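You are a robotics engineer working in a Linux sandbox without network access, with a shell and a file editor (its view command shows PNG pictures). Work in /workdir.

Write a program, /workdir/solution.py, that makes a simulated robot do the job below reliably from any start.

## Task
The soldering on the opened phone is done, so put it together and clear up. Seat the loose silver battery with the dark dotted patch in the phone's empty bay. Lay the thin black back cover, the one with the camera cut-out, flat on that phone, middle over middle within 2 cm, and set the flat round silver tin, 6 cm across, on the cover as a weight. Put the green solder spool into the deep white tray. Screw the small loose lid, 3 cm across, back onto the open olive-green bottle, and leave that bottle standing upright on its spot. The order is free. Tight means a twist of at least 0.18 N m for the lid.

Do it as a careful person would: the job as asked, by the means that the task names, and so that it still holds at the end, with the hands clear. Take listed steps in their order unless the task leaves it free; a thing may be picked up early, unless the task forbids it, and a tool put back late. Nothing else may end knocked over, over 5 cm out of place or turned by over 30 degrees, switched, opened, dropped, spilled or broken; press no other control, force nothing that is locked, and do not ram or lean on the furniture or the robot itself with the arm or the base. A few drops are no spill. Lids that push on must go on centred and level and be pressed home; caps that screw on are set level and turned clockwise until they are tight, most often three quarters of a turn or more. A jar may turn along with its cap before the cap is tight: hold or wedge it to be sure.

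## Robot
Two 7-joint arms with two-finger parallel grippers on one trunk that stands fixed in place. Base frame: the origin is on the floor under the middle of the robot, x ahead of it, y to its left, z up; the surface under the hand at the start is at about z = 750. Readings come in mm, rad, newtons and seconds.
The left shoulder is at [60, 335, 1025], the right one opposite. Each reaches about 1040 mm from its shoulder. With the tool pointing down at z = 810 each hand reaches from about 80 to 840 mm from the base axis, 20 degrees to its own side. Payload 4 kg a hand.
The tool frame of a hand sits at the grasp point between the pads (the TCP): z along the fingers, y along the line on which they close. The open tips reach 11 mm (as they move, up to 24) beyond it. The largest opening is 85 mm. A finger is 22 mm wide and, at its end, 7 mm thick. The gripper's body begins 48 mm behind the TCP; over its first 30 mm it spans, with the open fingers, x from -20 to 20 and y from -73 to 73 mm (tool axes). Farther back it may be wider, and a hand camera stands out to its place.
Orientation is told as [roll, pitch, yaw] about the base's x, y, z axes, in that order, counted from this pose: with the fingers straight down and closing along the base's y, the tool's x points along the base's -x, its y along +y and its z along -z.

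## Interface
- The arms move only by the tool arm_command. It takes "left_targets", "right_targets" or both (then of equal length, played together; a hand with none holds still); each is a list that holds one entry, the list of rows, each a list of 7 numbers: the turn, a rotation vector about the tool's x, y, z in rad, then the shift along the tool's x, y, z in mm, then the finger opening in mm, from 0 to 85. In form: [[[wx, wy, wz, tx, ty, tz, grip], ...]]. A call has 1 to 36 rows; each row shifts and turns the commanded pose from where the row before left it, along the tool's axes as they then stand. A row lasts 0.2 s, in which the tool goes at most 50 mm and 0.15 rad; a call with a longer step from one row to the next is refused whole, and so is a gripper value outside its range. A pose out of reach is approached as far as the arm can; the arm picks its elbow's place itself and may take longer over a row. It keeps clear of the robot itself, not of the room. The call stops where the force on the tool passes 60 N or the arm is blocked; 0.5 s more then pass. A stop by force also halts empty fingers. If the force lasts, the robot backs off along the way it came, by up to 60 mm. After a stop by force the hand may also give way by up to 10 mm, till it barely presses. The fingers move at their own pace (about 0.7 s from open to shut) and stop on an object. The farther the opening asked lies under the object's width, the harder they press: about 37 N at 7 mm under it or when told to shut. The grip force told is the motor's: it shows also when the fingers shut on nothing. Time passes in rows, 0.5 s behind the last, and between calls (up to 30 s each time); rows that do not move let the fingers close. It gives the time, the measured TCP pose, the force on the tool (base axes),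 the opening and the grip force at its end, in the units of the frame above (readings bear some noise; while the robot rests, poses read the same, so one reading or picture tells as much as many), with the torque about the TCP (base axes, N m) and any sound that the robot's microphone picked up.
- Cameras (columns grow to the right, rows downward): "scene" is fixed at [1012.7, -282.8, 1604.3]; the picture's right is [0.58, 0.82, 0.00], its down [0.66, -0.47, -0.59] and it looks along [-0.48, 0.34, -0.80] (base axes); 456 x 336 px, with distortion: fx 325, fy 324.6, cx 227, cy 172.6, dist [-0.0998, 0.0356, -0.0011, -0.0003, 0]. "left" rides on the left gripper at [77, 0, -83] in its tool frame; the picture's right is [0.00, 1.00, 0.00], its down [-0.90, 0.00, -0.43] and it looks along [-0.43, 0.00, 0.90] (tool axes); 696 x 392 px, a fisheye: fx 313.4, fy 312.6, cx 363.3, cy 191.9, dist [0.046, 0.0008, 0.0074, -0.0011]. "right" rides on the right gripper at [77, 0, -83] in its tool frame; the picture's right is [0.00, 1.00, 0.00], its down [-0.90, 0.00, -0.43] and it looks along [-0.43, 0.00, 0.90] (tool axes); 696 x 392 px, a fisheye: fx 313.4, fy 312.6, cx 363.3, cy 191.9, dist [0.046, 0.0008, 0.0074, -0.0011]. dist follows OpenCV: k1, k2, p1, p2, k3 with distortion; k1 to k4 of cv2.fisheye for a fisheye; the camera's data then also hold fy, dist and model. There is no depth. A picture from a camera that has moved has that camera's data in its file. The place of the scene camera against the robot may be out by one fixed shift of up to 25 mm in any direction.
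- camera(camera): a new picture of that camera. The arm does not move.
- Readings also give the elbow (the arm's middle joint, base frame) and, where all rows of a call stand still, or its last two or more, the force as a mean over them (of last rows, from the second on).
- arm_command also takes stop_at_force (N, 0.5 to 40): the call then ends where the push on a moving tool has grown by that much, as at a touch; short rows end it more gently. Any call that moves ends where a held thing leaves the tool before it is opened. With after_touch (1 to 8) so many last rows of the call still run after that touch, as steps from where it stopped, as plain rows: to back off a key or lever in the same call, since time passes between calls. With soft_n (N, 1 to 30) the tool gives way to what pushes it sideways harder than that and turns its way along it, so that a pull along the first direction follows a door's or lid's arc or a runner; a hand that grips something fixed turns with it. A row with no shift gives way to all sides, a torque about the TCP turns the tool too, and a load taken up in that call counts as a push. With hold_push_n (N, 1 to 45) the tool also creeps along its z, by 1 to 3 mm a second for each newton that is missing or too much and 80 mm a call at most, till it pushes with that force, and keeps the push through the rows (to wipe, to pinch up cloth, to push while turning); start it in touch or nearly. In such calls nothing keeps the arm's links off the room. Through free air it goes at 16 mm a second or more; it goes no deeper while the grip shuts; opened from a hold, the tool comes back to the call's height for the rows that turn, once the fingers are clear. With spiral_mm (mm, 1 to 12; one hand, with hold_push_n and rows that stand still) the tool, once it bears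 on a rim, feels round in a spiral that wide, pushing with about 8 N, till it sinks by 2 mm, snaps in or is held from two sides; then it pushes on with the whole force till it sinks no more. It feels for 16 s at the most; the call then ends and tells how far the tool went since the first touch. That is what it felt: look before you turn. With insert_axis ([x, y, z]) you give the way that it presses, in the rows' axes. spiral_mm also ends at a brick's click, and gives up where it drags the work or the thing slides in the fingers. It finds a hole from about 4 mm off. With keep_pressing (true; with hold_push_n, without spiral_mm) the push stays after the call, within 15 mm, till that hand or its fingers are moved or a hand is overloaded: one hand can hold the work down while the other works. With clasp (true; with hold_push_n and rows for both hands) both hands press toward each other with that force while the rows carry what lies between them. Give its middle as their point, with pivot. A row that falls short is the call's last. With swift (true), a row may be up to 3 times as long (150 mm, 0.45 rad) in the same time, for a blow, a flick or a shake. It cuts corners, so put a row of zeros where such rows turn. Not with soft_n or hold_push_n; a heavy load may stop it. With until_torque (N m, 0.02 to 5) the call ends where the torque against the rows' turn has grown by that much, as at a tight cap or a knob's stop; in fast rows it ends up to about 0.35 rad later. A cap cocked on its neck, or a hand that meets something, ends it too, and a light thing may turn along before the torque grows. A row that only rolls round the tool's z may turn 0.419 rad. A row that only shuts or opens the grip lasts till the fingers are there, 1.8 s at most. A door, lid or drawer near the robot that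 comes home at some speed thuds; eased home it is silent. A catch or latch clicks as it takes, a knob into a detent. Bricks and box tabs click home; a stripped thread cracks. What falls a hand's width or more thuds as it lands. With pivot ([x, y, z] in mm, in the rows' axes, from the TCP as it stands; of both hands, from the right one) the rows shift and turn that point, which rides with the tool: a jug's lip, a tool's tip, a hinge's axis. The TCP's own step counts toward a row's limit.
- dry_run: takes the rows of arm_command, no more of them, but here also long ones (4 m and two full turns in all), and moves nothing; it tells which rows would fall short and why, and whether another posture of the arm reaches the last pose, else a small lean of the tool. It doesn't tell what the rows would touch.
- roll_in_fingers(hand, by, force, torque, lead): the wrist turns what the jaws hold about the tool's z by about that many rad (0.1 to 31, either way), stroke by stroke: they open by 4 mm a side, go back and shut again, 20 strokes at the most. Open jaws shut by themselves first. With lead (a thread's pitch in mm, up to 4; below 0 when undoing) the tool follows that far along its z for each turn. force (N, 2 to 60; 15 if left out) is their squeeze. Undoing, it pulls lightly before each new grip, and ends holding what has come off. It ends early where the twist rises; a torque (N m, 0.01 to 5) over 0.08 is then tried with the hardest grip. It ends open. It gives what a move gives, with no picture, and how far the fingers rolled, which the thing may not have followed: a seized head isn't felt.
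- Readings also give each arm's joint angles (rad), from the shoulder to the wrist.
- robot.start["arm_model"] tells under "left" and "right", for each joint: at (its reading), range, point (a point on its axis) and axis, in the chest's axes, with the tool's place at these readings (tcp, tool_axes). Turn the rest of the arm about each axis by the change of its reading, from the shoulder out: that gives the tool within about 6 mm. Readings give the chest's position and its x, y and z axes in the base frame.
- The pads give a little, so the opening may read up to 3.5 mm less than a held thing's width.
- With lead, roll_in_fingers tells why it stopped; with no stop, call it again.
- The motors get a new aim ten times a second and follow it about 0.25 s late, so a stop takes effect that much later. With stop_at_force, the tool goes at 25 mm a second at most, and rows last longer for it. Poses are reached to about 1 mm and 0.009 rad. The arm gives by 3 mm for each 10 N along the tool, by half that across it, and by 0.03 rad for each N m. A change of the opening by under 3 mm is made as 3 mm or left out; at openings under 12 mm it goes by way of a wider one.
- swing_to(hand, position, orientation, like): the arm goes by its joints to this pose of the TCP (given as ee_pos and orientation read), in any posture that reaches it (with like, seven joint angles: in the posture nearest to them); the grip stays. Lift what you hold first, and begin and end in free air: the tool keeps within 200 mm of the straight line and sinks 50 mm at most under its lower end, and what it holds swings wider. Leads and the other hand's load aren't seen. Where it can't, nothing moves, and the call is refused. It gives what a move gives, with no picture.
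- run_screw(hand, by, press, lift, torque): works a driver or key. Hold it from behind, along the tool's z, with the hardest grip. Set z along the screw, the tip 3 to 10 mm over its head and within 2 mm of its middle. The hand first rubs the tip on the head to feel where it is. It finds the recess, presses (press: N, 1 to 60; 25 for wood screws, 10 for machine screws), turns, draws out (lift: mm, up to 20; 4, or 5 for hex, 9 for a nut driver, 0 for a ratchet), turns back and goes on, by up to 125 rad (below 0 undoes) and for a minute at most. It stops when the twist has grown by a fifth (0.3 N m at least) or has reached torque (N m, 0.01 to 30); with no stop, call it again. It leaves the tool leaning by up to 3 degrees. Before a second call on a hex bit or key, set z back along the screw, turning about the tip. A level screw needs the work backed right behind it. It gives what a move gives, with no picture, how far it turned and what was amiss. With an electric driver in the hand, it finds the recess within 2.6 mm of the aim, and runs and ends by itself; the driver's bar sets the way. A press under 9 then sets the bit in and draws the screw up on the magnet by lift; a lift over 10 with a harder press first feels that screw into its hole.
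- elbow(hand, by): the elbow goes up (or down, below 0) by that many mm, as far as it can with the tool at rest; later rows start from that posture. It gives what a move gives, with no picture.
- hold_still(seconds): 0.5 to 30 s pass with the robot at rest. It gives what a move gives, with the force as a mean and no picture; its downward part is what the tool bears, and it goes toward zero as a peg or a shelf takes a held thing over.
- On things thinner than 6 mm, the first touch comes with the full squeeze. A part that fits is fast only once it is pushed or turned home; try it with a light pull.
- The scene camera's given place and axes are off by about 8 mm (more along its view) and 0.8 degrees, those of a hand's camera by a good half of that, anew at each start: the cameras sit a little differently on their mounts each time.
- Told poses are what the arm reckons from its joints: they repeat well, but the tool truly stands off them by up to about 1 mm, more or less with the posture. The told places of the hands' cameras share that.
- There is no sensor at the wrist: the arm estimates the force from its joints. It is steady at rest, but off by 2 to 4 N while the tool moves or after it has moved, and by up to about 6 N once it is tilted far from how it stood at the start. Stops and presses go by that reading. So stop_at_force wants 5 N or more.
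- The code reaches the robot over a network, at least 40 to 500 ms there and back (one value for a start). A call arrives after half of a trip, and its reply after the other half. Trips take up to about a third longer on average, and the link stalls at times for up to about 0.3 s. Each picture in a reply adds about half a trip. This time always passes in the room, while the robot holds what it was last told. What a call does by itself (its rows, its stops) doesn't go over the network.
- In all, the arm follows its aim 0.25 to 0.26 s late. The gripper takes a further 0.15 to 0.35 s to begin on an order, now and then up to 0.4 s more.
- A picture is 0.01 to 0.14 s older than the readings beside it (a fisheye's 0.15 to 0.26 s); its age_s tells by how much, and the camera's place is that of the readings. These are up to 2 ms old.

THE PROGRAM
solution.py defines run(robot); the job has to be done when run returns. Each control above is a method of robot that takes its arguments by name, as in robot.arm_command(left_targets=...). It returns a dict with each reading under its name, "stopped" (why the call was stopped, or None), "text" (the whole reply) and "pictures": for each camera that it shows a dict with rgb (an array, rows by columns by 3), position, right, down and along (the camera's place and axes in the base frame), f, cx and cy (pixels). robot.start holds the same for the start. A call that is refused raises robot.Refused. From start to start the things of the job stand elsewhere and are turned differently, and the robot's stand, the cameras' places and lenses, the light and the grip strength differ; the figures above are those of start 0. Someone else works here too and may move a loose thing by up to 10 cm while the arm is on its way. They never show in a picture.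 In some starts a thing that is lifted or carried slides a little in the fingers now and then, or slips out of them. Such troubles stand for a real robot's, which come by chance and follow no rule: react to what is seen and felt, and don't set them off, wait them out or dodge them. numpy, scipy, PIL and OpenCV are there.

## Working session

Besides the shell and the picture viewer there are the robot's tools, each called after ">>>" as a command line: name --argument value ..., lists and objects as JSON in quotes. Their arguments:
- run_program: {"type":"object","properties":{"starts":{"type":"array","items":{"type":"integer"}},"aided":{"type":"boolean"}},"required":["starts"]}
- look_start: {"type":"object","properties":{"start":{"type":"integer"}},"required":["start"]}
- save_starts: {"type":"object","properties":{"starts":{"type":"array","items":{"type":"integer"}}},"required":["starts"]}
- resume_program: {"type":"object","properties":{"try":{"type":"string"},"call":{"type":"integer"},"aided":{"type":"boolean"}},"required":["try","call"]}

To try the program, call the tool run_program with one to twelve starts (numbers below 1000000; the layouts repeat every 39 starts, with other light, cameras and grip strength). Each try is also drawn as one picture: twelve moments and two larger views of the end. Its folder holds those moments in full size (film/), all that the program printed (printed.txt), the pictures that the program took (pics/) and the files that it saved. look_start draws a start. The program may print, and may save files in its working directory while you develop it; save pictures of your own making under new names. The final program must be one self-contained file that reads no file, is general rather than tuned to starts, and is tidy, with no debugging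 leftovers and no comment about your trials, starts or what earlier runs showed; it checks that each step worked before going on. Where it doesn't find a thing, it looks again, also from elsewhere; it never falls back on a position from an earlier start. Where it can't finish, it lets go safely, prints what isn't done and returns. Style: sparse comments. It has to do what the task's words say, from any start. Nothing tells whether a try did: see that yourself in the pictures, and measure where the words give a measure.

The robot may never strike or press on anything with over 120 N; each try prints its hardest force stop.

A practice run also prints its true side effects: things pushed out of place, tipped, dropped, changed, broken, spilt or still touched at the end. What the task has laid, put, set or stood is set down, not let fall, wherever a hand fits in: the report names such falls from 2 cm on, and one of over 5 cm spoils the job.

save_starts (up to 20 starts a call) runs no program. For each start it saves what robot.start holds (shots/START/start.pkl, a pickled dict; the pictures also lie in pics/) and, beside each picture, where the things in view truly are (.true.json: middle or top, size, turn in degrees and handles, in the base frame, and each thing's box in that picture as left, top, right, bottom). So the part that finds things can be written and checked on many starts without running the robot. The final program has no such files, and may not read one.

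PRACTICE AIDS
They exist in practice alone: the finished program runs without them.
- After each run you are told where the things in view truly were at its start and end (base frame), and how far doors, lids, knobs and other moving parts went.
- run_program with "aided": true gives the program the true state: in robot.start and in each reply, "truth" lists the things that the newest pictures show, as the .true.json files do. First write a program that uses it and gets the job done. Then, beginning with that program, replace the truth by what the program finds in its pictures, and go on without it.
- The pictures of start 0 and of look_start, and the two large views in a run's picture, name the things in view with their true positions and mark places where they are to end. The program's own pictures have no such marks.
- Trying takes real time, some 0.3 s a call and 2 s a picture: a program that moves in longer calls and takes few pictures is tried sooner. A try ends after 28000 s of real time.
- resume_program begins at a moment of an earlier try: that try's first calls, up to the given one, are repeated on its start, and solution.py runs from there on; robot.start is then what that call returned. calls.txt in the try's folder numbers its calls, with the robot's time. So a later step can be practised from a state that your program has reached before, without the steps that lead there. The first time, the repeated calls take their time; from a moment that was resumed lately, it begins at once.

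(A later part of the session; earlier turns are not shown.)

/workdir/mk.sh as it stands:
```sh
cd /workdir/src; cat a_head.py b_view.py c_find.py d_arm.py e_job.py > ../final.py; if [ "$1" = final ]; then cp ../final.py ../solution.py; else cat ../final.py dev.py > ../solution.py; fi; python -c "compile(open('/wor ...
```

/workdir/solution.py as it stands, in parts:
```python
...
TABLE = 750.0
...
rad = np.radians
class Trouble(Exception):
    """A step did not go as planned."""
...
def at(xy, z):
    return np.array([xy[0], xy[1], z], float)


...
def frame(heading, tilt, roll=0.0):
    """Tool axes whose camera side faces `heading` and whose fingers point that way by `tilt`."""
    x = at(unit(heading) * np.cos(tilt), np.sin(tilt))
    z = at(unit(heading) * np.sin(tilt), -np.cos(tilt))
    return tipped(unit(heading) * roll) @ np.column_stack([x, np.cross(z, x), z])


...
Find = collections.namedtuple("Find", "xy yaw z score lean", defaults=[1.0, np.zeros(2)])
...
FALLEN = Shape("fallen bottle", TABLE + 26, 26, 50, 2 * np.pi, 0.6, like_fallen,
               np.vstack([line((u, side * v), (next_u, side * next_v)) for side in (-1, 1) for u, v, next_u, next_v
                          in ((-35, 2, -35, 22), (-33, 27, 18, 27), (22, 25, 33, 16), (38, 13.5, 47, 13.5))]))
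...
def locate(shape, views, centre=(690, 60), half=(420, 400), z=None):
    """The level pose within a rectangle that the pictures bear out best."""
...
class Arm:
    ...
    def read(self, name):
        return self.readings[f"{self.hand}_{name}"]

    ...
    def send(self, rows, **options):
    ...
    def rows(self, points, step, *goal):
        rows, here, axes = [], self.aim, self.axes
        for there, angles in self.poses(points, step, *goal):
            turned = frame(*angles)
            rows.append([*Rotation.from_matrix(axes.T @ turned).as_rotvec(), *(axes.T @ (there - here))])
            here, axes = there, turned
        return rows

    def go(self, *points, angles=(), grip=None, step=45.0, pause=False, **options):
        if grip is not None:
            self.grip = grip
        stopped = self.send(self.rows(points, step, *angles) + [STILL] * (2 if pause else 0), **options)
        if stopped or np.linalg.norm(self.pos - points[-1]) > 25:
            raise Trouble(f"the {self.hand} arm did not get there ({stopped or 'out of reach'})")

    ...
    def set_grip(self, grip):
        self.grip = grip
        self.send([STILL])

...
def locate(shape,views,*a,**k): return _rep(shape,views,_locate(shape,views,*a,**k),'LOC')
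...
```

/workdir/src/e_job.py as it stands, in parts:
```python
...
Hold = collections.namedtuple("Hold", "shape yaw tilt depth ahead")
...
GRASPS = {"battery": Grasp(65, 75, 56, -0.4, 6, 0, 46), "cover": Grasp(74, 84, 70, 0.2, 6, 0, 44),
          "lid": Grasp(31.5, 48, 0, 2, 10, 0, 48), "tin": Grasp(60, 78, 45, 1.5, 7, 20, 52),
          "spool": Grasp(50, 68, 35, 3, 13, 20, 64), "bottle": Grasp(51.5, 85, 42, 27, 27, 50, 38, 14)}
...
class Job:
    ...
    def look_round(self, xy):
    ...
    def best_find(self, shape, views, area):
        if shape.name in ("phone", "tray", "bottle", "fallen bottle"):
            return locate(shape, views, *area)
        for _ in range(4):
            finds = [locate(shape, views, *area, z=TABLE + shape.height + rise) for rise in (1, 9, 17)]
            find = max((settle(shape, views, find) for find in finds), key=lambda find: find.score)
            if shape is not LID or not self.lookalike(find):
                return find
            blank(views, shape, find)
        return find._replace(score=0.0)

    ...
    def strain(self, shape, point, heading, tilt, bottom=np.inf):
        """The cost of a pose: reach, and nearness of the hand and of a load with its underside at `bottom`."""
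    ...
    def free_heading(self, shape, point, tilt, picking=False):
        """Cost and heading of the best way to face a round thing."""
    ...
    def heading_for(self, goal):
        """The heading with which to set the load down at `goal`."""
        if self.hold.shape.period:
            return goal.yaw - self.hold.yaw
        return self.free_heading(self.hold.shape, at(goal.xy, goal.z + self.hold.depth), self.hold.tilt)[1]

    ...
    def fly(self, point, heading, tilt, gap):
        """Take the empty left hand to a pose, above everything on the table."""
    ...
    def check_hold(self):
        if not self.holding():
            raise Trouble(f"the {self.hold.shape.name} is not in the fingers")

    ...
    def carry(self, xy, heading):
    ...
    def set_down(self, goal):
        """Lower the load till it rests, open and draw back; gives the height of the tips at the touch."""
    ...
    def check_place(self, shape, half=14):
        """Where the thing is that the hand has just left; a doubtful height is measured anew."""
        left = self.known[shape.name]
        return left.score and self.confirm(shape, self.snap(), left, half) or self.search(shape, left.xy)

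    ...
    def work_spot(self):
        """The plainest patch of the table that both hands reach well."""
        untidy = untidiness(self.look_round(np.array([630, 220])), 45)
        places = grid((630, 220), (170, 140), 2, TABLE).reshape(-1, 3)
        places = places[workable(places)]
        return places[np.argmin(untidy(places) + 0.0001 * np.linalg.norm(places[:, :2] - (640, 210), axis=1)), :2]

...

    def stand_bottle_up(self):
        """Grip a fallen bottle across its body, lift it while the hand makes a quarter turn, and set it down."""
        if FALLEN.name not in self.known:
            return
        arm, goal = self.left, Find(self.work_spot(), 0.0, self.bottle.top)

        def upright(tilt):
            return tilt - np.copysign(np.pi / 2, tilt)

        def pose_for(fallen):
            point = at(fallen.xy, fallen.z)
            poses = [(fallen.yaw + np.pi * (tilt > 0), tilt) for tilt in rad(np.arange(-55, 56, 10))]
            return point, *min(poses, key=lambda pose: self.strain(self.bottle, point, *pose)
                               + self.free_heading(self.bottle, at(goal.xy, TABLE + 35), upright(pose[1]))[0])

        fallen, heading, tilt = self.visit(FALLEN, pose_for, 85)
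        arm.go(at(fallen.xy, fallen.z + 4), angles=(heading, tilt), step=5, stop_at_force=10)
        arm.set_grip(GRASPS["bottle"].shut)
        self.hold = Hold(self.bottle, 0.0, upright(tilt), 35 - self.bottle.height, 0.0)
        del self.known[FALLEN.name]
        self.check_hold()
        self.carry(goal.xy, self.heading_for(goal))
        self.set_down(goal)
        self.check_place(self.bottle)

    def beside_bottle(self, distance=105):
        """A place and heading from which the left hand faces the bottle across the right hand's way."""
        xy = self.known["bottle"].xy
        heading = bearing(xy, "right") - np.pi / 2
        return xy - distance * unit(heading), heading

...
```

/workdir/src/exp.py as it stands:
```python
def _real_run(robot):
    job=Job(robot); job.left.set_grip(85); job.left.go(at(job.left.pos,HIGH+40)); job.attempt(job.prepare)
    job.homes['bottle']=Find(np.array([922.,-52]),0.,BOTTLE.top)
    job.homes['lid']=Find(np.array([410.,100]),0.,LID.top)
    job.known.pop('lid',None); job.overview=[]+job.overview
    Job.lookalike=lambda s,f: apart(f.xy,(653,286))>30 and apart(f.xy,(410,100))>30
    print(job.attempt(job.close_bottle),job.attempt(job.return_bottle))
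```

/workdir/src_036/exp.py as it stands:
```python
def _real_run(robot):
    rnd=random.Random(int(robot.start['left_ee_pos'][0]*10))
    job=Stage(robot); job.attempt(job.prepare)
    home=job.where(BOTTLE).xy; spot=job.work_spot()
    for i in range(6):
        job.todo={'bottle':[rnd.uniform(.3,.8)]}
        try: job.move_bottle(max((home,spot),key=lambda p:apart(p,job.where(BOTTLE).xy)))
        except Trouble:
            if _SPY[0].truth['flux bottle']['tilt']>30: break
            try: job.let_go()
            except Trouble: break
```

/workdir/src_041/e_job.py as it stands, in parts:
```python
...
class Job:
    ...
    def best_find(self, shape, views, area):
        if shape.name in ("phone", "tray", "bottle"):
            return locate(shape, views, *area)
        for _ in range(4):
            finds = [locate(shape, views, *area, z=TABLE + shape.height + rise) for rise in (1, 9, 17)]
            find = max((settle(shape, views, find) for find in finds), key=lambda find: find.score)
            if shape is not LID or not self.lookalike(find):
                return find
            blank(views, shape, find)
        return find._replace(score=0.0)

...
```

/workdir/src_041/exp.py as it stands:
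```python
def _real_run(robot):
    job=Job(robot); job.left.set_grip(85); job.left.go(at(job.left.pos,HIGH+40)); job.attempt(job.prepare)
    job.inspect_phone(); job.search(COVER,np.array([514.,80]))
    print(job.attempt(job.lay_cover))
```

View /workdir/runs/046_start133/film.png

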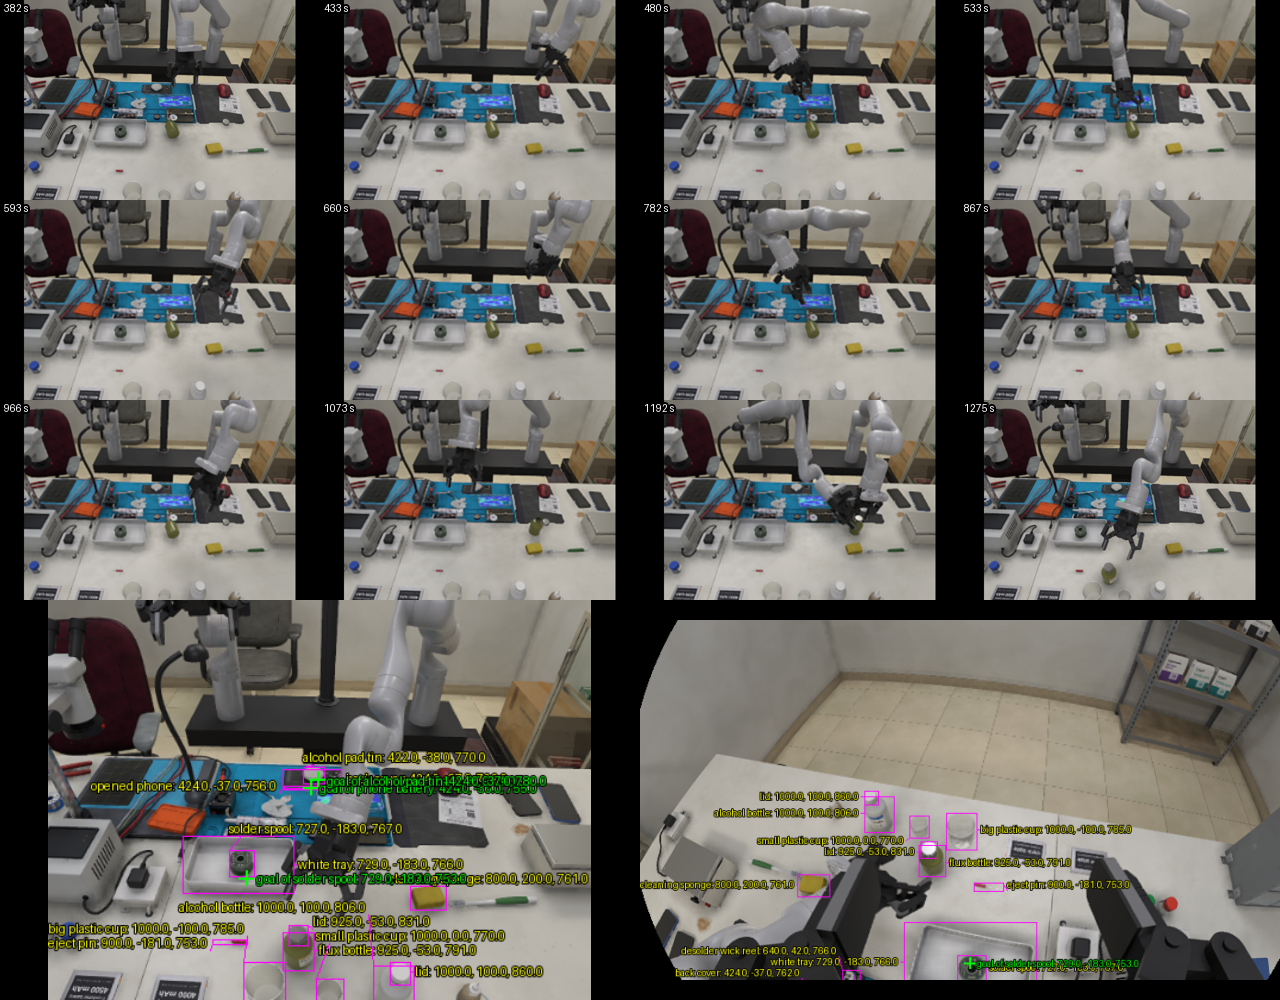

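```bash
cd /workdir && python - <<'E'
p='src/e_job.py'; s=open(p).read()
a=s.index('    def stand_bottle_up'); b=s.index('    def beside_bottle')
s=s[:a]+'''    def stand_bottle_up(self):
        """Grip a fallen bottle across its body, lift it while the hand makes a quarter turn, and set it down."""
        if FALLEN.name not in self.known:
            return
        arm, xy = self.left, self.known.pop(FALLEN.name).xy
        goal = Find(self.work_spot(), 0.0, self.bottle.top)
        fallen = locate(FALLEN, self.look_round(xy), xy, (110, 110))
        if fallen.score < 0.8 * FALLEN.enough:
            raise Trouble("the fallen bottle could not be made out")
        point, there = at(fallen.xy, fallen.z + 4), at(goal.xy, TABLE + 35)
        poses = [(fallen.yaw + np.pi * (tilt > 0), tilt, tilt - np.copysign(np.pi / 2, tilt))
                 for tilt in rad(np.arange(-55, 56, 10))]
        heading, tilt, upright = min(poses, key=lambda pose: self.strain(self.bottle, point, *pose[:2])
                                     + self.free_heading(self.bottle, there, pose[2])[0])
        self.fly(point - 70 * frame(heading, tilt)[:, 2], heading, tilt, 85)
        arm.go(point, angles=(heading, tilt), step=5, stop_at_force=10)
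        arm.set_grip(GRASPS["bottle"].shut)
        self.hold = Hold(self.bottle, 0.0, upright, there[2] - goal.z, 0.0)
        self.check_hold()
        self.carry(goal.xy, self.heading_for(goal))
        self.set_down(goal)
        self.check_place(self.bottle)

'''+s[b:]
s=s.replace('("phone", "tray", "bottle", "fallen bottle")','("phone", "tray", "bottle")')
open(p,'w').write(s)
E
sh mk.sh && cat src/exp.py >> solution.py; cat runs/046_start133/trace.txt | grep -v "go<fly\|draw_back\|go<touch\|pic \[" | cut -c1-170 | tail -60
```

```text
1339 ../final.py
433 t1124 l go<pick<start_lid [409.9, 100.2, 779.7] F [1.2, 1.3, -2.5] g 48.0 q    
434 t1125 l set_grip<grip<pick [410.0, 100.1, 779.6] F [1.6, 1.6, -2.5] g 31.2 q    
435 t1127 l go<carry<carry_round [410.0, 100.6, 824.8] F [0.8, 0.0, -1.9] g 31.2 q    
436 t1130 l go<carry<carry_round [632.1, 304.9, 823.9] F [0.1, -1.0, -0.7] g 31.2 q    
437 t1134 r swing<steady_bottle<start_lid [622.6, 155.9, 965.2] F [0.1, -1.6, 0.4] g 30.0 q [0.7, 0.8, -0.0, 1.8, -0.0, -0.7, 0.0]   
438 t1135 r go<steady_bottle<start_lid [646.5, 176.2, 826.9] F [-0.2, -1.4, 1.0] g 85.2 q    
439 t1138 l go<steady_bottle<start_lid [665.2, 266.2, 894.7] F [-0.1, -0.6, -2.0] g 31.2 q    
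     LOC bottle 1 0.96 [702.2 221.8] 0.0 z836.8  err [-1.8 -0.2] 0.0 ztrue [750.0, 833.0] tilt 0 
441 t1139 r go<close_in<steady_bottle [662.9, 191.0, 819.8] F [0.1, -2.2, 1.0] g 85.2 q    
     LOC bottle 1 0.96 [702.4 221.8] 0.0 z836.8  err [-1.6 -0.2] 0.0 ztrue [750.0, 833.0] tilt 0 
443 t1141 r go<close_in<steady_bottle [680.1, 205.5, 812.8] F [0.8, -0.9, 2.0] g 85.2 q    
     LOC bottle 1 0.95 [702.4 221.8] 0.0 z836.8  err [-1.6 -0.2] 0.0 ztrue [750.0, 833.0] tilt 0 
445 t1143 r go<close_in<steady_bottle [696.4, 219.7, 805.5] F [-0.4, -1.4, 0.8] g 85.2 q    
446 t1145 r set_grip<steady_bottle<start_lid [696.4, 219.4, 805.7] F [0.1, -1.9, 1.3] g 51.2 q    
     LOC bottle 1 0.95 [700.4 225. ] 0.0 z836.8  err [-1.6  0. ] 0.0 ztrue [750.0, 833.0] tilt 0 
448 t1150 l go<steady_bottle<start_lid [701.0, 225.4, 894.9] F [-0.7, 0.5, -1.4] g 31.2 q    
449 t1151 l go<start_lid<close_bottle [699.7, 225.5, 875.2] F [1.3, -0.2, -1.1] g 31.2 q    
450 t1154 l touch<start_lid<close_bottle [700.3, 225.9, 859.2] F [0.8, -1.0, -0.7] g 31.2 q  stopped in row 11 (left hand): the force on the tool changed by as muc  
451 t1155 l start_lid<close_bottle<_real_run [701.7, 225.5, 854.8] F [-0.3, 0.1, 7.2] g 31.2 q    
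452 t1162 l close_bottle<_real_run [700.6, 226.9, 847.6] F [0.5, 0.5, -0.7] g 47.2 q [0.2, 1.0, 0.1, 0.9, -0.1, 1.2, -0.0]  1.606 2
453 t1166 l go<close_bottle<_real_run [700.1, 225.1, 855.7] F [0.1, 0.6, -1.3] g 47.2 q    
454 t1174 l close_bottle<_real_run [700.9, 224.9, 855.0] F [0.7, -1.2, -0.7] g 47.6 q [0.2, 1.0, 0.1, 0.9, -0.0, 1.3, -0.1]  1.606 2
455 t1177 l go<close_bottle<_real_run [701.0, 224.8, 854.9] F [0.2, -0.3, -0.1] g 47.6 q    
456 t1192 l close_bottle<_real_run [701.4, 225.1, 854.7] F [0.4, -0.2, -0.5] g 47.2 q [0.2, 1.0, 0.1, 0.9, -0.0, 1.3, -0.1] the twist at the wrist rose to the torque aske
457 t1195 l go<close_bottle<_real_run [700.3, 225.1, 854.5] F [0.5, 0.5, -1.3] g 47.2 q    
458 t1208 l close_bottle<_real_run [700.3, 225.7, 855.3] F [0.3, 0.0, -0.2] g 47.2 q [0.3, 1.0, 0.4, 0.9, -0.3, 1.3, -1.4] the twist at the wrist rose to the torque asked
459 t1209 l set_grip<release_bottle<close_bottle [700.3, 225.8, 855.3] F [0.3, 0.0, -0.5] g 51.2 q    
460 t1211 l go<release_bottle<close_bottle [701.0, 225.5, 904.6] F [0.2, -0.6, -2.5] g 51.2 q    
461 t1212 l go<release_bottle<close_bottle [631.1, 303.7, 904.4] F [0.6, -0.6, -1.8] g 51.2 q    
462 t1213 r set_grip<release_bottle<close_bottle [696.4, 219.5, 805.8] F [0.4, -1.1, 1.2] g 85.2 q    
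463 t1216 r go<release_bottle<close_bottle [642.0, 170.6, 958.3] F [0.1, -2.0, 1.8] g 85.2 q    
464 t1220 r swing<park_right<release_bottle [730.0, -190.8, 1240.5] F [-1.2, -1.3, 1.5] g 85.2 q [0.2, 0.2, -0.1, 1.5, 0.0, 0.3, -0.0]   
===== return_bottle
     LOC bottle 1 0.88 [696.5 223.6] 0.0 z840.3  err [-3.5 -0.4] 0.0 ztrue [750.0, 833.0] tilt 0 
     LOC bottle 1 0.91 [696.5 223.5] 0.0 z840.3  err [-3.5 -0.5] 0.0 ztrue [750.0, 833.0] tilt 0 
469 t1227 l go<close_in<pick [660.5, 229.2, 829.1] F [-1.0, -0.6, 0.1] g 85.2 q    
     LOC bottle 1 0.89 [696.5 223.3] 0.0 z840.3  err [-3.5 -0.7] 0.0 ztrue [750.0, 833.0] tilt 0 
471 t1229 l go<close_in<pick [678.7, 226.3, 815.5] F [-1.3, -0.8, 0.7] g 85.2 q    
     LOC bottle 1 0.84 [696.9 223.7] 0.0 z840.3  err [-3.1 -0.3] 0.0 ztrue [750.0, 833.0] tilt 0 
473 t1231 l go<close_in<pick [696.9, 223.0, 801.9] F [-2.8, -2.4, 0.3] g 85.2 q    
474 t1232 l set_grip<grip<pick [696.7, 223.2, 801.9] F [-2.4, -2.4, 0.3] g 51.2 q    
475 t1234 l go<carry<move_bottle [697.4, 223.3, 836.5] F [0.9, -0.9, -1.1] g 41.6 q  stopped in row 3 (left hand): the held thing left the tool; the comman  
!!!!! let_go the left arm did not get there (stopped in row 3 (left hand): the held thing left the tool; the commanded pose is now the measured one)
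476 t1235 l set_grip<let_go<let_go [697.5, 223.3, 836.7] F [0.8, -0.9, -1.1] g 84.8 q    
     LOC bottle 2 0.00 [636.1  73.5] 0.0 z833.0  err [ -63.9 -149.5] 0.0 ztrue [750.0, 833.0] tilt 0 LOW
     LOC bottle 2 0.89 [698.7 222.8] 0.0 z836.5  err [-1.3 -0.2] 0.0 ztrue [750.0, 833.0] tilt 0 
     LOC bottle 1 0.98 [698.5 222.2] 0.0 z836.5  err [-1.5 -0.8] 0.0 ztrue [750.0, 833.0] tilt 0 
     LOC bottle 1 0.97 [698.3 222. ] 0.0 z836.5  err [-1.7 -1. ] 0.0 ztrue [750.0, 833.0] tilt 0 
490 t1253 l go<close_in<pick [661.5, 227.8, 824.6] F [-1.2, -0.7, 0.3] g 84.8 q    
     LOC bottle 1 0.97 [698.7 222.2] 0.0 z836.5  err [-1.3 -0.8] 0.0 ztrue [750.0, 833.0] tilt 0 
492 t1255 l go<close_in<pick [680.1, 225.1, 811.5] F [-0.3, -1.6, 0.8] g 84.8 q    
     LOC bottle 1 0.93 [699.3 221.8] 0.0 z836.5  err [-0.7 -1.2] 0.0 ztrue [750.0, 833.0] tilt 0 
494 t1257 l go<close_in<pick [698.5, 222.9, 798.0] F [-0.9, -1.1, 0.5] g 84.8 q    
495 t1258 l set_grip<grip<pick [698.7, 221.9, 798.1] F [-0.6, -1.8, 0.0] g 51.2 q    
496 t1260 l go<carry<move_bottle [698.7, 221.6, 835.4] F [-1.1, -1.1, -1.7] g 51.2 q    
497 t1266 l go<carry<move_bottle [922.6, -51.7, 835.7] F [-0.2, -1.3, -2.6] g 51.2 q    
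498 t1267 l go<set_down<move_bottle [922.9, -51.9, 828.3] F [0.0, -0.4, -1.7] g 51.2 q    
499 t1271 l touch<set_down<move_bottle [923.0, -52.4, 798.1] F [0.2, -0.9, 2.5] g 51.2 q  stopped in row 15 (left hand): the force on the tool changed by as muc  
500 t1272 l set_grip<set_down<move_bottle [922.9, -52.4, 797.7] F [0.3, -0.8, 1.6] g 59.6 q    
     LOC bottle 1 0.94 [922.3 -53.1] 0.0 z836.5  err [-2.7 -0.1] 0.0 ztrue [750.0, 833.0] tilt 0 
```

>>> resume_program --try "042_start133" --call 239 --aided true

```text
start 133: the program ran to its end; ended at 1117 s after 470 calls; force stops 0; side effects: none; picture: runs/047_start133/film.png
truly, at the start (base frame, mm): phone battery middle [613.0, 217.0, 754.0], turned -116.0 degrees; phone battery bay top [424.0, -55.0, 755.0], turned -90.0 degrees; back cover middle [550.0, 53.0, 765.0], turned -85.0 degrees; opened phone middle [424.0, -37.0, 756.0], turned -90.0 degrees; alcohol pad tin middle [788.0, -17.0, 757.0], turned -129.0 degrees; solder spool middle [510.0, 191.0, 765.0], turned 145.0 degrees; white tray top [729.0, -183.0, 753.0], turned -90.0 degrees; flux bottle middle [923.0, -51.0, 791.0], turned -167.0 degrees; lamp head middle [471.0, -280.0, 1115.0], turned to -0.0 degrees (shut 0.0, open 50.0); gooseneck lamp middle [511.0, -331.0, 947.0], turned -90.0 degrees; precision screwdriver middle [459.0, -183.0, 762.0], turned 15.0 degrees; tweezers middle [470.0, -178.0, 755.0], turned -130.0 degrees; tweezers leg middle [478.0, -175.0, 755.0], turned to -0.0 degrees (shut 0.0, open 4.0); opening pick middle [501.0, -104.0, 753.0], turned -123.0 degrees; crumpled tissue middle [554.0, -122.0, 763.0]; silicone repair mat middle [507.0, -77.0, 753.0], turned -90.0 degrees
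truly, at the end (base frame, mm): phone battery bay top [424.0, -56.0, 755.0], turned -90.0 degrees; back cover middle [424.0, -37.0, 762.0], turned -90.0 degrees; opened phone middle [424.0, -37.0, 756.0], turned -90.0 degrees; alcohol pad tin middle [422.0, -38.0, 770.0], turned -129.0 degrees; solder spool middle [727.0, -183.0, 767.0], turned -169.0 degrees; white tray top [729.0, -183.0, 753.0], turned -90.0 degrees; flux bottle middle [920.0, -47.0, 791.0], turned 141.0 degrees; lid middle [1000.0, 100.0, 860.0], turned -90.0 degrees; cleaning sponge middle [800.0, 200.0, 761.0]; alcohol bottle middle [1000.0, 100.0, 806.0], turned -90.0 degrees; needle cap middle [1011.0, 247.0, 798.0], turned -90.0 degrees; small plastic cup middle [1000.0, 0.0, 770.0], turned -90.0 degrees; needle bottle middle [1000.0, 230.0, 774.0], turned -90.0 degrees; desolder wick reel middle [640.0, 42.0, 766.0], turned -88.0 degrees; board holder middle [615.0, 74.0, 764.0], turned -90.0 degrees; big plastic cup middle [1000.0, -100.0, 785.0], turned -90.0 degrees
truly, parts that move: lamp head turns from 0 (shut) to 50 (open) degrees: -0 at the start, -0 to -0 on the way, -0 at the end; tweezers leg turns from 0 (shut) to 4 (open) degrees: -0 at the start, -0 to -0 on the way, -0 at the end; holder jaw slides from 0 (shut) to 35 (open) mm: -0 at the start, -0 to -0 on the way, -0 at the end; secondary mouse button turns from 0 (shut) to 2 (open) degrees: -0 at the start, -0 to -0 on the way, -0 at the end; mouse wheel turns from 0 (shut) to 360 (open) degrees: -0 at the start, -0 to -0 on the way, -0 at the end; primary mouse button turns from 0 (shut) to 2 (open) degrees: -0 at the start, -0 to -0 on the way, -0 at the end; heating plate switch slides from 0 (shut) to 8 (open) mm: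 -0 at the start, -0 to -0 on the way, -0 at the end; heat dial turns from 0 (shut) to 180 (open) degrees: 0 at the start, 0 to 0 on the way, 0 at the end
 far along as the tool got)
close_bottle: the bottle has fallen over
close_bottle: the left arm did not get there (stopped in row 15 (left hand): the force on the tool changed by as much as was asked; the commanded pose now lies on the row's line, as far along as the tool got)
close_bottle: the bottle has fallen over
close_bottle: the left arm did not get there (stopped in row 15 (left hand): the force on the tool changed by as much as was asked; the commanded pose now lies on the row's line, as far along as the tool got)
close_bottle: the bottle has fallen over
close_bottle: the left arm did not get there (stopped in row 15 (left hand): the force on the tool changed by as much as was asked; the commanded pose now lies on the row's line, as far along as the tool got)
close_bottle: the bottle has fallen over
close_bottle: the left arm did not get there (stopped in row 15 (left hand): the force on the tool changed by as much as was asked; the commanded pose now lies on the row's line, as far along as the tool got)
close_bottle: the bottle has fallen over
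close_bottle: the left arm did not get there (stopped in row 15 (left hand): the force on the tool changed by as much as was asked; the commanded pose now lies on the row's line, as far along as the tool got)
return_bottle: the bottle has fallen over
return_bottle: the left arm did not get there (stopped in row 15 (left hand): the force on the tool changed by as much as was asked; the commanded pose now lies on the row's line, as far along as the tool got)
return_bottle: the bottle has fallen over
return_bottle: the left arm did not get there (stopped in row 15 (left hand): the force on the tool changed by as much as was asked; the commanded pose now lies on the row's line, as far along as the tool got)
return_bottle: the bottle has fallen over
return_bottle: the left arm did not get there (stopped in row 15 (left hand): the force on the tool changed by as much as was asked; the commanded pose now lies on the row's line, as far along as the tool got)
return_bottle: the bottle has fallen over
return_bottle: the left arm did not get there (stopped in row 15 (left hand): the force on the tool changed by as much as was asked; the commanded pose now lies on the row's line, as far along as the tool got)
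return_bottle: the bottle has fallen over
return_bottle: the left arm did not get there (stopped in row 29 (left hand): the held thing left the tool; the commanded pose is now the measured one)
False True
t 1117.1
```

```bash
cd /workdir && cat runs/047_start133/trace.txt | grep -v "go<fly\|draw_back\|go<touch\|pic \[" | cut -c1-150 | awk 'NR>14' | grep -v "LOC bottle 6\|let_go" | head -70; grep -n "stand_bottle_up" runs/047_start133/trace.txt | grep -v pic | tail -12 | cut -c1-150
```

```text
     LOC lid 6 0.86 [651.2 285.6] 0.0 z762.5  err [-1.8 -0.4] 0.0 ztrue [750.0, 765.0] tilt 6 
===== close_bottle
     LOC fallen bottle 6 0.66 [711.2  33.8] -166.3 z776.0  err [5.2 3.8] -89.3 ztrue [741.0, 810.0] tilt 90 
     LOC fallen bottle 2 0.57 [710.   33.6] -166.3 z776.0  err [4.  3.6] -89.3 ztrue [741.0, 810.0] tilt 90 LOW
56 t481 l go<stand_bottle_up<close_bottle [705.4, 32.8, 784.9] F [0.5, -1.6, -0.3] g 85.2 q  stopped in row 15 (left hand): the force on the tool chan
     LOC fallen bottle 6 0.66 [711.   33.6] -166.6 z776.0  err [5.  3.6] -89.6 ztrue [741.0, 810.0] tilt 90 
     LOC fallen bottle 2 0.61 [710.   33.4] -166.1 z776.0  err [4.  3.4] -89.1 ztrue [741.0, 810.0] tilt 90 LOW
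94 t538 l go<stand_bottle_up<close_bottle [703.0, 31.1, 783.7] F [0.1, -1.7, 0.1] g 85.2 q  stopped in row 15 (left hand): the force on the tool chang
     LOC fallen bottle 6 0.67 [711.8  34. ] -166.1 z776.0  err [5.8 4. ] -89.1 ztrue [741.0, 810.0] tilt 90 
     LOC fallen bottle 2 0.59 [710.2  33.4] -166.1 z776.0  err [4.2 3.4] -89.1 ztrue [741.0, 810.0] tilt 90 LOW
132 t596 l go<stand_bottle_up<close_bottle [702.4, 32.6, 785.9] F [0.7, -1.5, 0.2] g 85.2 q  stopped in row 15 (left hand): the force on the tool chan
     LOC fallen bottle 6 0.67 [711.6  34. ] -166.3 z776.0  err [5.6 4. ] -89.3 ztrue [741.0, 810.0] tilt 90 
     LOC fallen bottle 2 0.58 [710.   33.6] -166.1 z776.0  err [4.  3.6] -89.1 ztrue [741.0, 810.0] tilt 90 LOW
170 t652 l go<stand_bottle_up<close_bottle [703.6, 32.4, 784.4] F [-0.3, -0.8, 1.0] g 85.2 q  stopped in row 15 (left hand): the force on the tool cha
     LOC fallen bottle 6 0.68 [711.6  33.8] -166.6 z776.0  err [5.6 3.8] -89.6 ztrue [741.0, 810.0] tilt 90 
     LOC fallen bottle 2 0.58 [710.   33.6] -166.1 z776.0  err [4.  3.6] -89.1 ztrue [741.0, 810.0] tilt 90 LOW
208 t712 l go<stand_bottle_up<close_bottle [703.9, 32.4, 783.7] F [0.5, -0.6, 0.7] g 85.2 q  stopped in row 15 (left hand): the force on the tool chan
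     LOC fallen bottle 6 0.65 [711.4  34. ] -167.0 z776.0  err [5.4 4. ] -90.0 ztrue [741.0, 810.0] tilt 90 
     LOC fallen bottle 2 0.61 [709.8  33.4] -165.9 z776.0  err [3.8 3.4] -88.9 ztrue [741.0, 810.0] tilt 90 LOW
246 t770 l go<stand_bottle_up<close_bottle [709.1, 33.7, 783.4] F [0.0, -1.6, 1.9] g 85.2 q  stopped in row 15 (left hand): the force on the tool chan
===== return_bottle
     LOC fallen bottle 6 0.66 [711.4  34. ] -166.3 z776.0  err [5.4 4. ] -89.3 ztrue [741.0, 810.0] tilt 90 
     LOC fallen bottle 2 0.59 [710.   33.6] -166.1 z776.0  err [4.  3.6] -89.1 ztrue [741.0, 810.0] tilt 90 LOW
284 t829 l go<stand_bottle_up<return_bottle [707.2, 31.8, 783.5] F [-0.6, -0.4, 2.9] g 85.2 q  stopped in row 15 (left hand): the force on the tool ch
     LOC fallen bottle 6 0.65 [711.6  34. ] -166.3 z776.0  err [5.6 4. ] -89.3 ztrue [741.0, 810.0] tilt 90 LOW
     LOC fallen bottle 2 0.60 [709.8  33.4] -166.1 z776.0  err [3.8 3.4] -89.1 ztrue [741.0, 810.0] tilt 90 LOW
322 t890 l go<stand_bottle_up<return_bottle [703.2, 31.4, 785.5] F [0.3, -1.5, 0.4] g 85.2 q  stopped in row 15 (left hand): the force on the tool cha
     LOC fallen bottle 6 0.66 [711.6  34. ] -167.0 z776.0  err [5.6 4. ] -90.0 ztrue [741.0, 810.0] tilt 90 
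     LOC fallen bottle 2 0.58 [709.8  33.4] -166.1 z776.0  err [3.8 3.4] -89.1 ztrue [741.0, 810.0] tilt 90 LOW
360 t947 l go<stand_bottle_up<return_bottle [703.1, 31.0, 783.5] F [0.2, -1.1, 1.2] g 85.2 q  stopped in row 15 (left hand): the force on the tool cha
     LOC fallen bottle 6 0.68 [711.4  33.8] -166.3 z776.0  err [5.4 3.8] -89.3 ztrue [741.0, 810.0] tilt 90 
     LOC fallen bottle 2 0.58 [709.8  33.6] -166.1 z776.0  err [3.8 3.6] -89.1 ztrue [741.0, 810.0] tilt 90 LOW
398 t1005 l go<stand_bottle_up<return_bottle [708.6, 33.1, 783.4] F [-0.1, -1.3, -0.3] g 85.2 q  stopped in row 15 (left hand): the force on the tool 
     LOC fallen bottle 6 0.67 [711.4  34. ] -166.3 z776.0  err [5.4 4. ] -89.3 ztrue [741.0, 810.0] tilt 90 
     LOC fallen bottle 2 0.60 [710.   33.4] -166.1 z776.0  err [4.  3.4] -89.1 ztrue [741.0, 810.0] tilt 90 LOW
436 t1063 l go<stand_bottle_up<return_bottle [709.2, 30.5, 781.8] F [-2.2, -2.2, 3.1] g 85.2 q    
437 t1065 l set_grip<stand_bottle_up<return_bottle [709.6, 30.9, 782.1] F [-3.3, -1.1, 3.3] g 51.6 q    
438 t1067 l go<carry<stand_bottle_up [710.0, 29.3, 821.8] F [-0.3, -1.1, -3.2] g 50.8 q    
439 t1074 l go<carry<stand_bottle_up [703.2, 225.5, 820.6] F [0.6, -0.9, -2.7] g 50.0 q    
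440 t1074 l go<set_down<stand_bottle_up [703.4, 224.8, 812.1] F [0.5, -0.4, -1.3] g 50.0 q    
441 t1077 l touch<set_down<stand_bottle_up [703.9, 223.9, 789.1] F [0.0, -1.1, 0.3] g 50.0 q  stopped in row 11 (left hand): the force on the tool cha
443 t1080 l touch<set_down<stand_bottle_up [702.0, 227.0, 789.1] F [0.1, -1.6, 1.2] g 50.0 q  stopped in row 6 (left hand): the force on the tool chan
444 t1081 l set_grip<set_down<stand_bottle_up [701.3, 226.9, 789.1] F [0.5, -1.9, -0.1] g 59.6 q    
     LOC bottle 1 0.93 [707.4 224.7] 0.0 z837.1  err [-0.6 -0.3] 0.0 ztrue [750.0, 833.0] tilt 0 
     LOC bottle 1 0.83 [704.8 224.5] 0.0 z837.1  err [-3.2 -0.5] 0.0 ztrue [750.0, 833.0] tilt 0 
     LOC bottle 1 0.82 [704.8 224.5] 0.0 z837.1  err [-3.2 -0.5] 0.0 ztrue [750.0, 833.0] tilt 0 
453 t1091 l go<close_in<pick [668.0, 230.0, 828.5] F [-0.3, -1.3, -0.2] g 85.2 q    
     LOC bottle 1 0.86 [704.6 224.3] 0.0 z837.1  err [-3.4 -0.7] 0.0 ztrue [750.0, 833.0] tilt 0 
455 t1093 l go<close_in<pick [685.9, 227.7, 815.6] F [0.1, -1.3, -1.0] g 85.2 q    
     LOC bottle 1 0.93 [705.3 224.3] 0.0 z837.1  err [-2.7 -0.7] 0.0 ztrue [750.0, 833.0] tilt 0 
457 t1095 l go<close_in<pick [704.5, 224.3, 801.9] F [-1.0, -1.3, 0.3] g 85.2 q    
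458 t1097 l set_grip<grip<pick [704.5, 224.5, 802.0] F [-1.0, -1.2, 0.1] g 50.0 q    
459 t1098 l go<carry<move_bottle [704.2, 224.6, 835.9] F [-0.1, -1.4, -3.0] g 50.0 q    
460 t1105 l go<carry<move_bottle [923.3, -50.9, 833.6] F [-0.3, -1.6, -0.4] g 41.6 q  stopped in row 29 (left hand): the held thing left the tool; the
     LOC bottle 2 0.96 [918.3 -46. ] 0.0 z833.0  err [-1.7  1. ] 0.0 ztrue [750.0, 833.0] tilt 0 
     LOC bottle 2 0.58 [951.9 -38. ] 0.0 z836.5  err [31.9  9. ] 0.0 ztrue [750.0, 833.0] tilt 0 LOW
468:397 t1001 l go<fly<stand_bottle_up [654.2, 20.2, 820.1] F [0.4, -1.4, -0.1] g 85.2 q    
469:398 t1005 l go<stand_bottle_up<return_bottle [708.6, 33.1, 783.4] F [-0.1, -1.3, -0.3] g 85.2 q  stopped in row 15 (left hand): the force on the t
511:434 t1058 l go<fly<stand_bottle_up [654.2, 18.7, 895.2] F [0.0, -1.8, -1.3] g 85.2 q    
512:435 t1059 l go<fly<stand_bottle_up [654.6, 18.2, 819.8] F [-1.1, -0.6, 0.4] g 85.2 q    
513:436 t1063 l go<stand_bottle_up<return_bottle [709.2, 30.5, 781.8] F [-2.2, -2.2, 3.1] g 85.2 q    
514:437 t1065 l set_grip<stand_bottle_up<return_bottle [709.6, 30.9, 782.1] F [-3.3, -1.1, 3.3] g 51.6 q    
515:438 t1067 l go<carry<stand_bottle_up [710.0, 29.3, 821.8] F [-0.3, -1.1, -3.2] g 50.8 q    
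516:439 t1074 l go<carry<stand_bottle_up [703.2, 225.5, 820.6] F [0.6, -0.9, -2.7] g 50.0 q    
517:440 t1074 l go<set_down<stand_bottle_up [703.4, 224.8, 812.1] F [0.5, -0.4, -1.3] g 50.0 q    
518:441 t1077 l touch<set_down<stand_bottle_up [703.9, 223.9, 789.1] F [0.0, -1.1, 0.3] g 50.0 q  stopped in row 11 (left hand): the force on the tool
520:443 t1080 l touch<set_down<stand_bottle_up [702.0, 227.0, 789.1] F [0.1, -1.6, 1.2] g 50.0 q  stopped in row 6 (left hand): the force on the tool 
521:444 t1081 l set_grip<set_down<stand_bottle_up [701.3, 226.9, 789.1] F [0.5, -1.9, -0.1] g 59.6 q    
```

```bash
cd /workdir && python - <<'E'
p='src/e_job.py'; s=open(p).read()
s=s.replace('''        arm.go(point, angles=(heading, tilt), step=5, stop_at_force=10)
        arm.set_grip(GRASPS["bottle"].shut)
''','''        arm.send(arm.rows([point], 5, heading, tilt), stop_at_force=10)
        arm.set_grip(GRASPS["bottle"].shut)
''')
open(p,'w').write(s)
E
sh mk.sh && cat src/exp.py >> solution.py
```

```text
1339 ../final.py
```

>>> resume_program --try "042_start133" --call 239 --aided true

```text
start 133: the program ran to its end; ended at 720 s after 168 calls; force stops 0; side effects: none; picture: runs/048_start133/film.png
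truly, at the start (base frame, mm): phone battery middle [613.0, 217.0, 754.0], turned -116.0 degrees; phone battery bay top [424.0, -55.0, 755.0], turned -90.0 degrees; back cover middle [550.0, 53.0, 765.0], turned -85.0 degrees; opened phone middle [424.0, -37.0, 756.0], turned -90.0 degrees; alcohol pad tin middle [788.0, -17.0, 757.0], turned -129.0 degrees; solder spool middle [510.0, 191.0, 765.0], turned 145.0 degrees; white tray top [729.0, -183.0, 753.0], turned -90.0 degrees; flux bottle middle [923.0, -51.0, 791.0], turned -167.0 degrees; lamp head middle [471.0, -280.0, 1115.0], turned to -0.0 degrees (shut 0.0, open 50.0); gooseneck lamp middle [511.0, -331.0, 947.0], turned -90.0 degrees; precision screwdriver middle [459.0, -183.0, 762.0], turned 15.0 degrees; tweezers middle [470.0, -178.0, 755.0], turned -130.0 degrees; tweezers leg middle [478.0, -175.0, 755.0], turned to -0.0 degrees (shut 0.0, open 4.0); opening pick middle [501.0, -104.0, 753.0], turned -123.0 degrees; crumpled tissue middle [554.0, -122.0, 763.0]; silicone repair mat middle [507.0, -77.0, 753.0], turned -90.0 degrees
truly, at the end (base frame, mm): phone battery bay top [424.0, -56.0, 755.0], turned -90.0 degrees; back cover middle [424.0, -37.0, 762.0], turned -90.0 degrees; opened phone middle [424.0, -37.0, 756.0], turned -90.0 degrees; alcohol pad tin middle [422.0, -38.0, 770.0], turned -129.0 degrees; solder spool middle [727.0, -183.0, 767.0], turned -169.0 degrees; white tray top [729.0, -183.0, 753.0], turned -90.0 degrees; flux bottle middle [924.0, -53.0, 791.0], turned 133.0 degrees; lid middle [924.0, -53.0, 831.0], turned 63.0 degrees; small plastic cup middle [1000.0, 0.0, 770.0], turned -90.0 degrees; big plastic cup middle [1000.0, -100.0, 785.0], turned -90.0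 degrees; eject pin middle [900.0, -181.0, 753.0], turned -90.0 degrees; lid middle [1000.0, 100.0, 860.0], turned -90.0 degrees; alcohol bottle middle [1000.0, 100.0, 806.0], turned -90.0 degrees; white tray middle [729.0, -183.0, 766.0], turned -90.0 degrees; cleaning sponge middle [800.0, 200.0, 761.0]; desolder wick reel middle [640.0, 42.0, 766.0], turned -88.0 degrees
truly, parts that move: lamp head turns from 0 (shut) to 50 (open) degrees: -0 at the start, -0 to -0 on the way, -0 at the end; tweezers leg turns from 0 (shut) to 4 (open) degrees: -0 at the start, -0 to -0 on the way, -0 at the end; holder jaw slides from 0 (shut) to 35 (open) mm: -0 at the start, -0 to -0 on the way, -0 at the end; secondary mouse button turns from 0 (shut) to 2 (open) degrees: -0 at the start, -0 to -0 on the way, -0 at the end; mouse wheel turns from 0 (shut) to 360 (open) degrees: -0 at the start, -0 to -0 on the way, -0 at the end; primary mouse button turns from 0 (shut) to 2 (open) degrees: -0 at the start, -0 to -0 on the way, -0 at the end; heating plate switch slides from 0 (shut) to 8 (open) mm: -0 at the start, -0 to -0 on the way, -0 at the end; heat dial turns from 0 (shut) to 180 (open) degrees: 0 at the start, 0 to 0 on the way, 0 at the end
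close_bottle: the bottle has fallen over
True True
t 719.9
```

```bash
cd /workdir && sh mk.sh && cp -r src src_049
```

```text
1339 ../final.py
```

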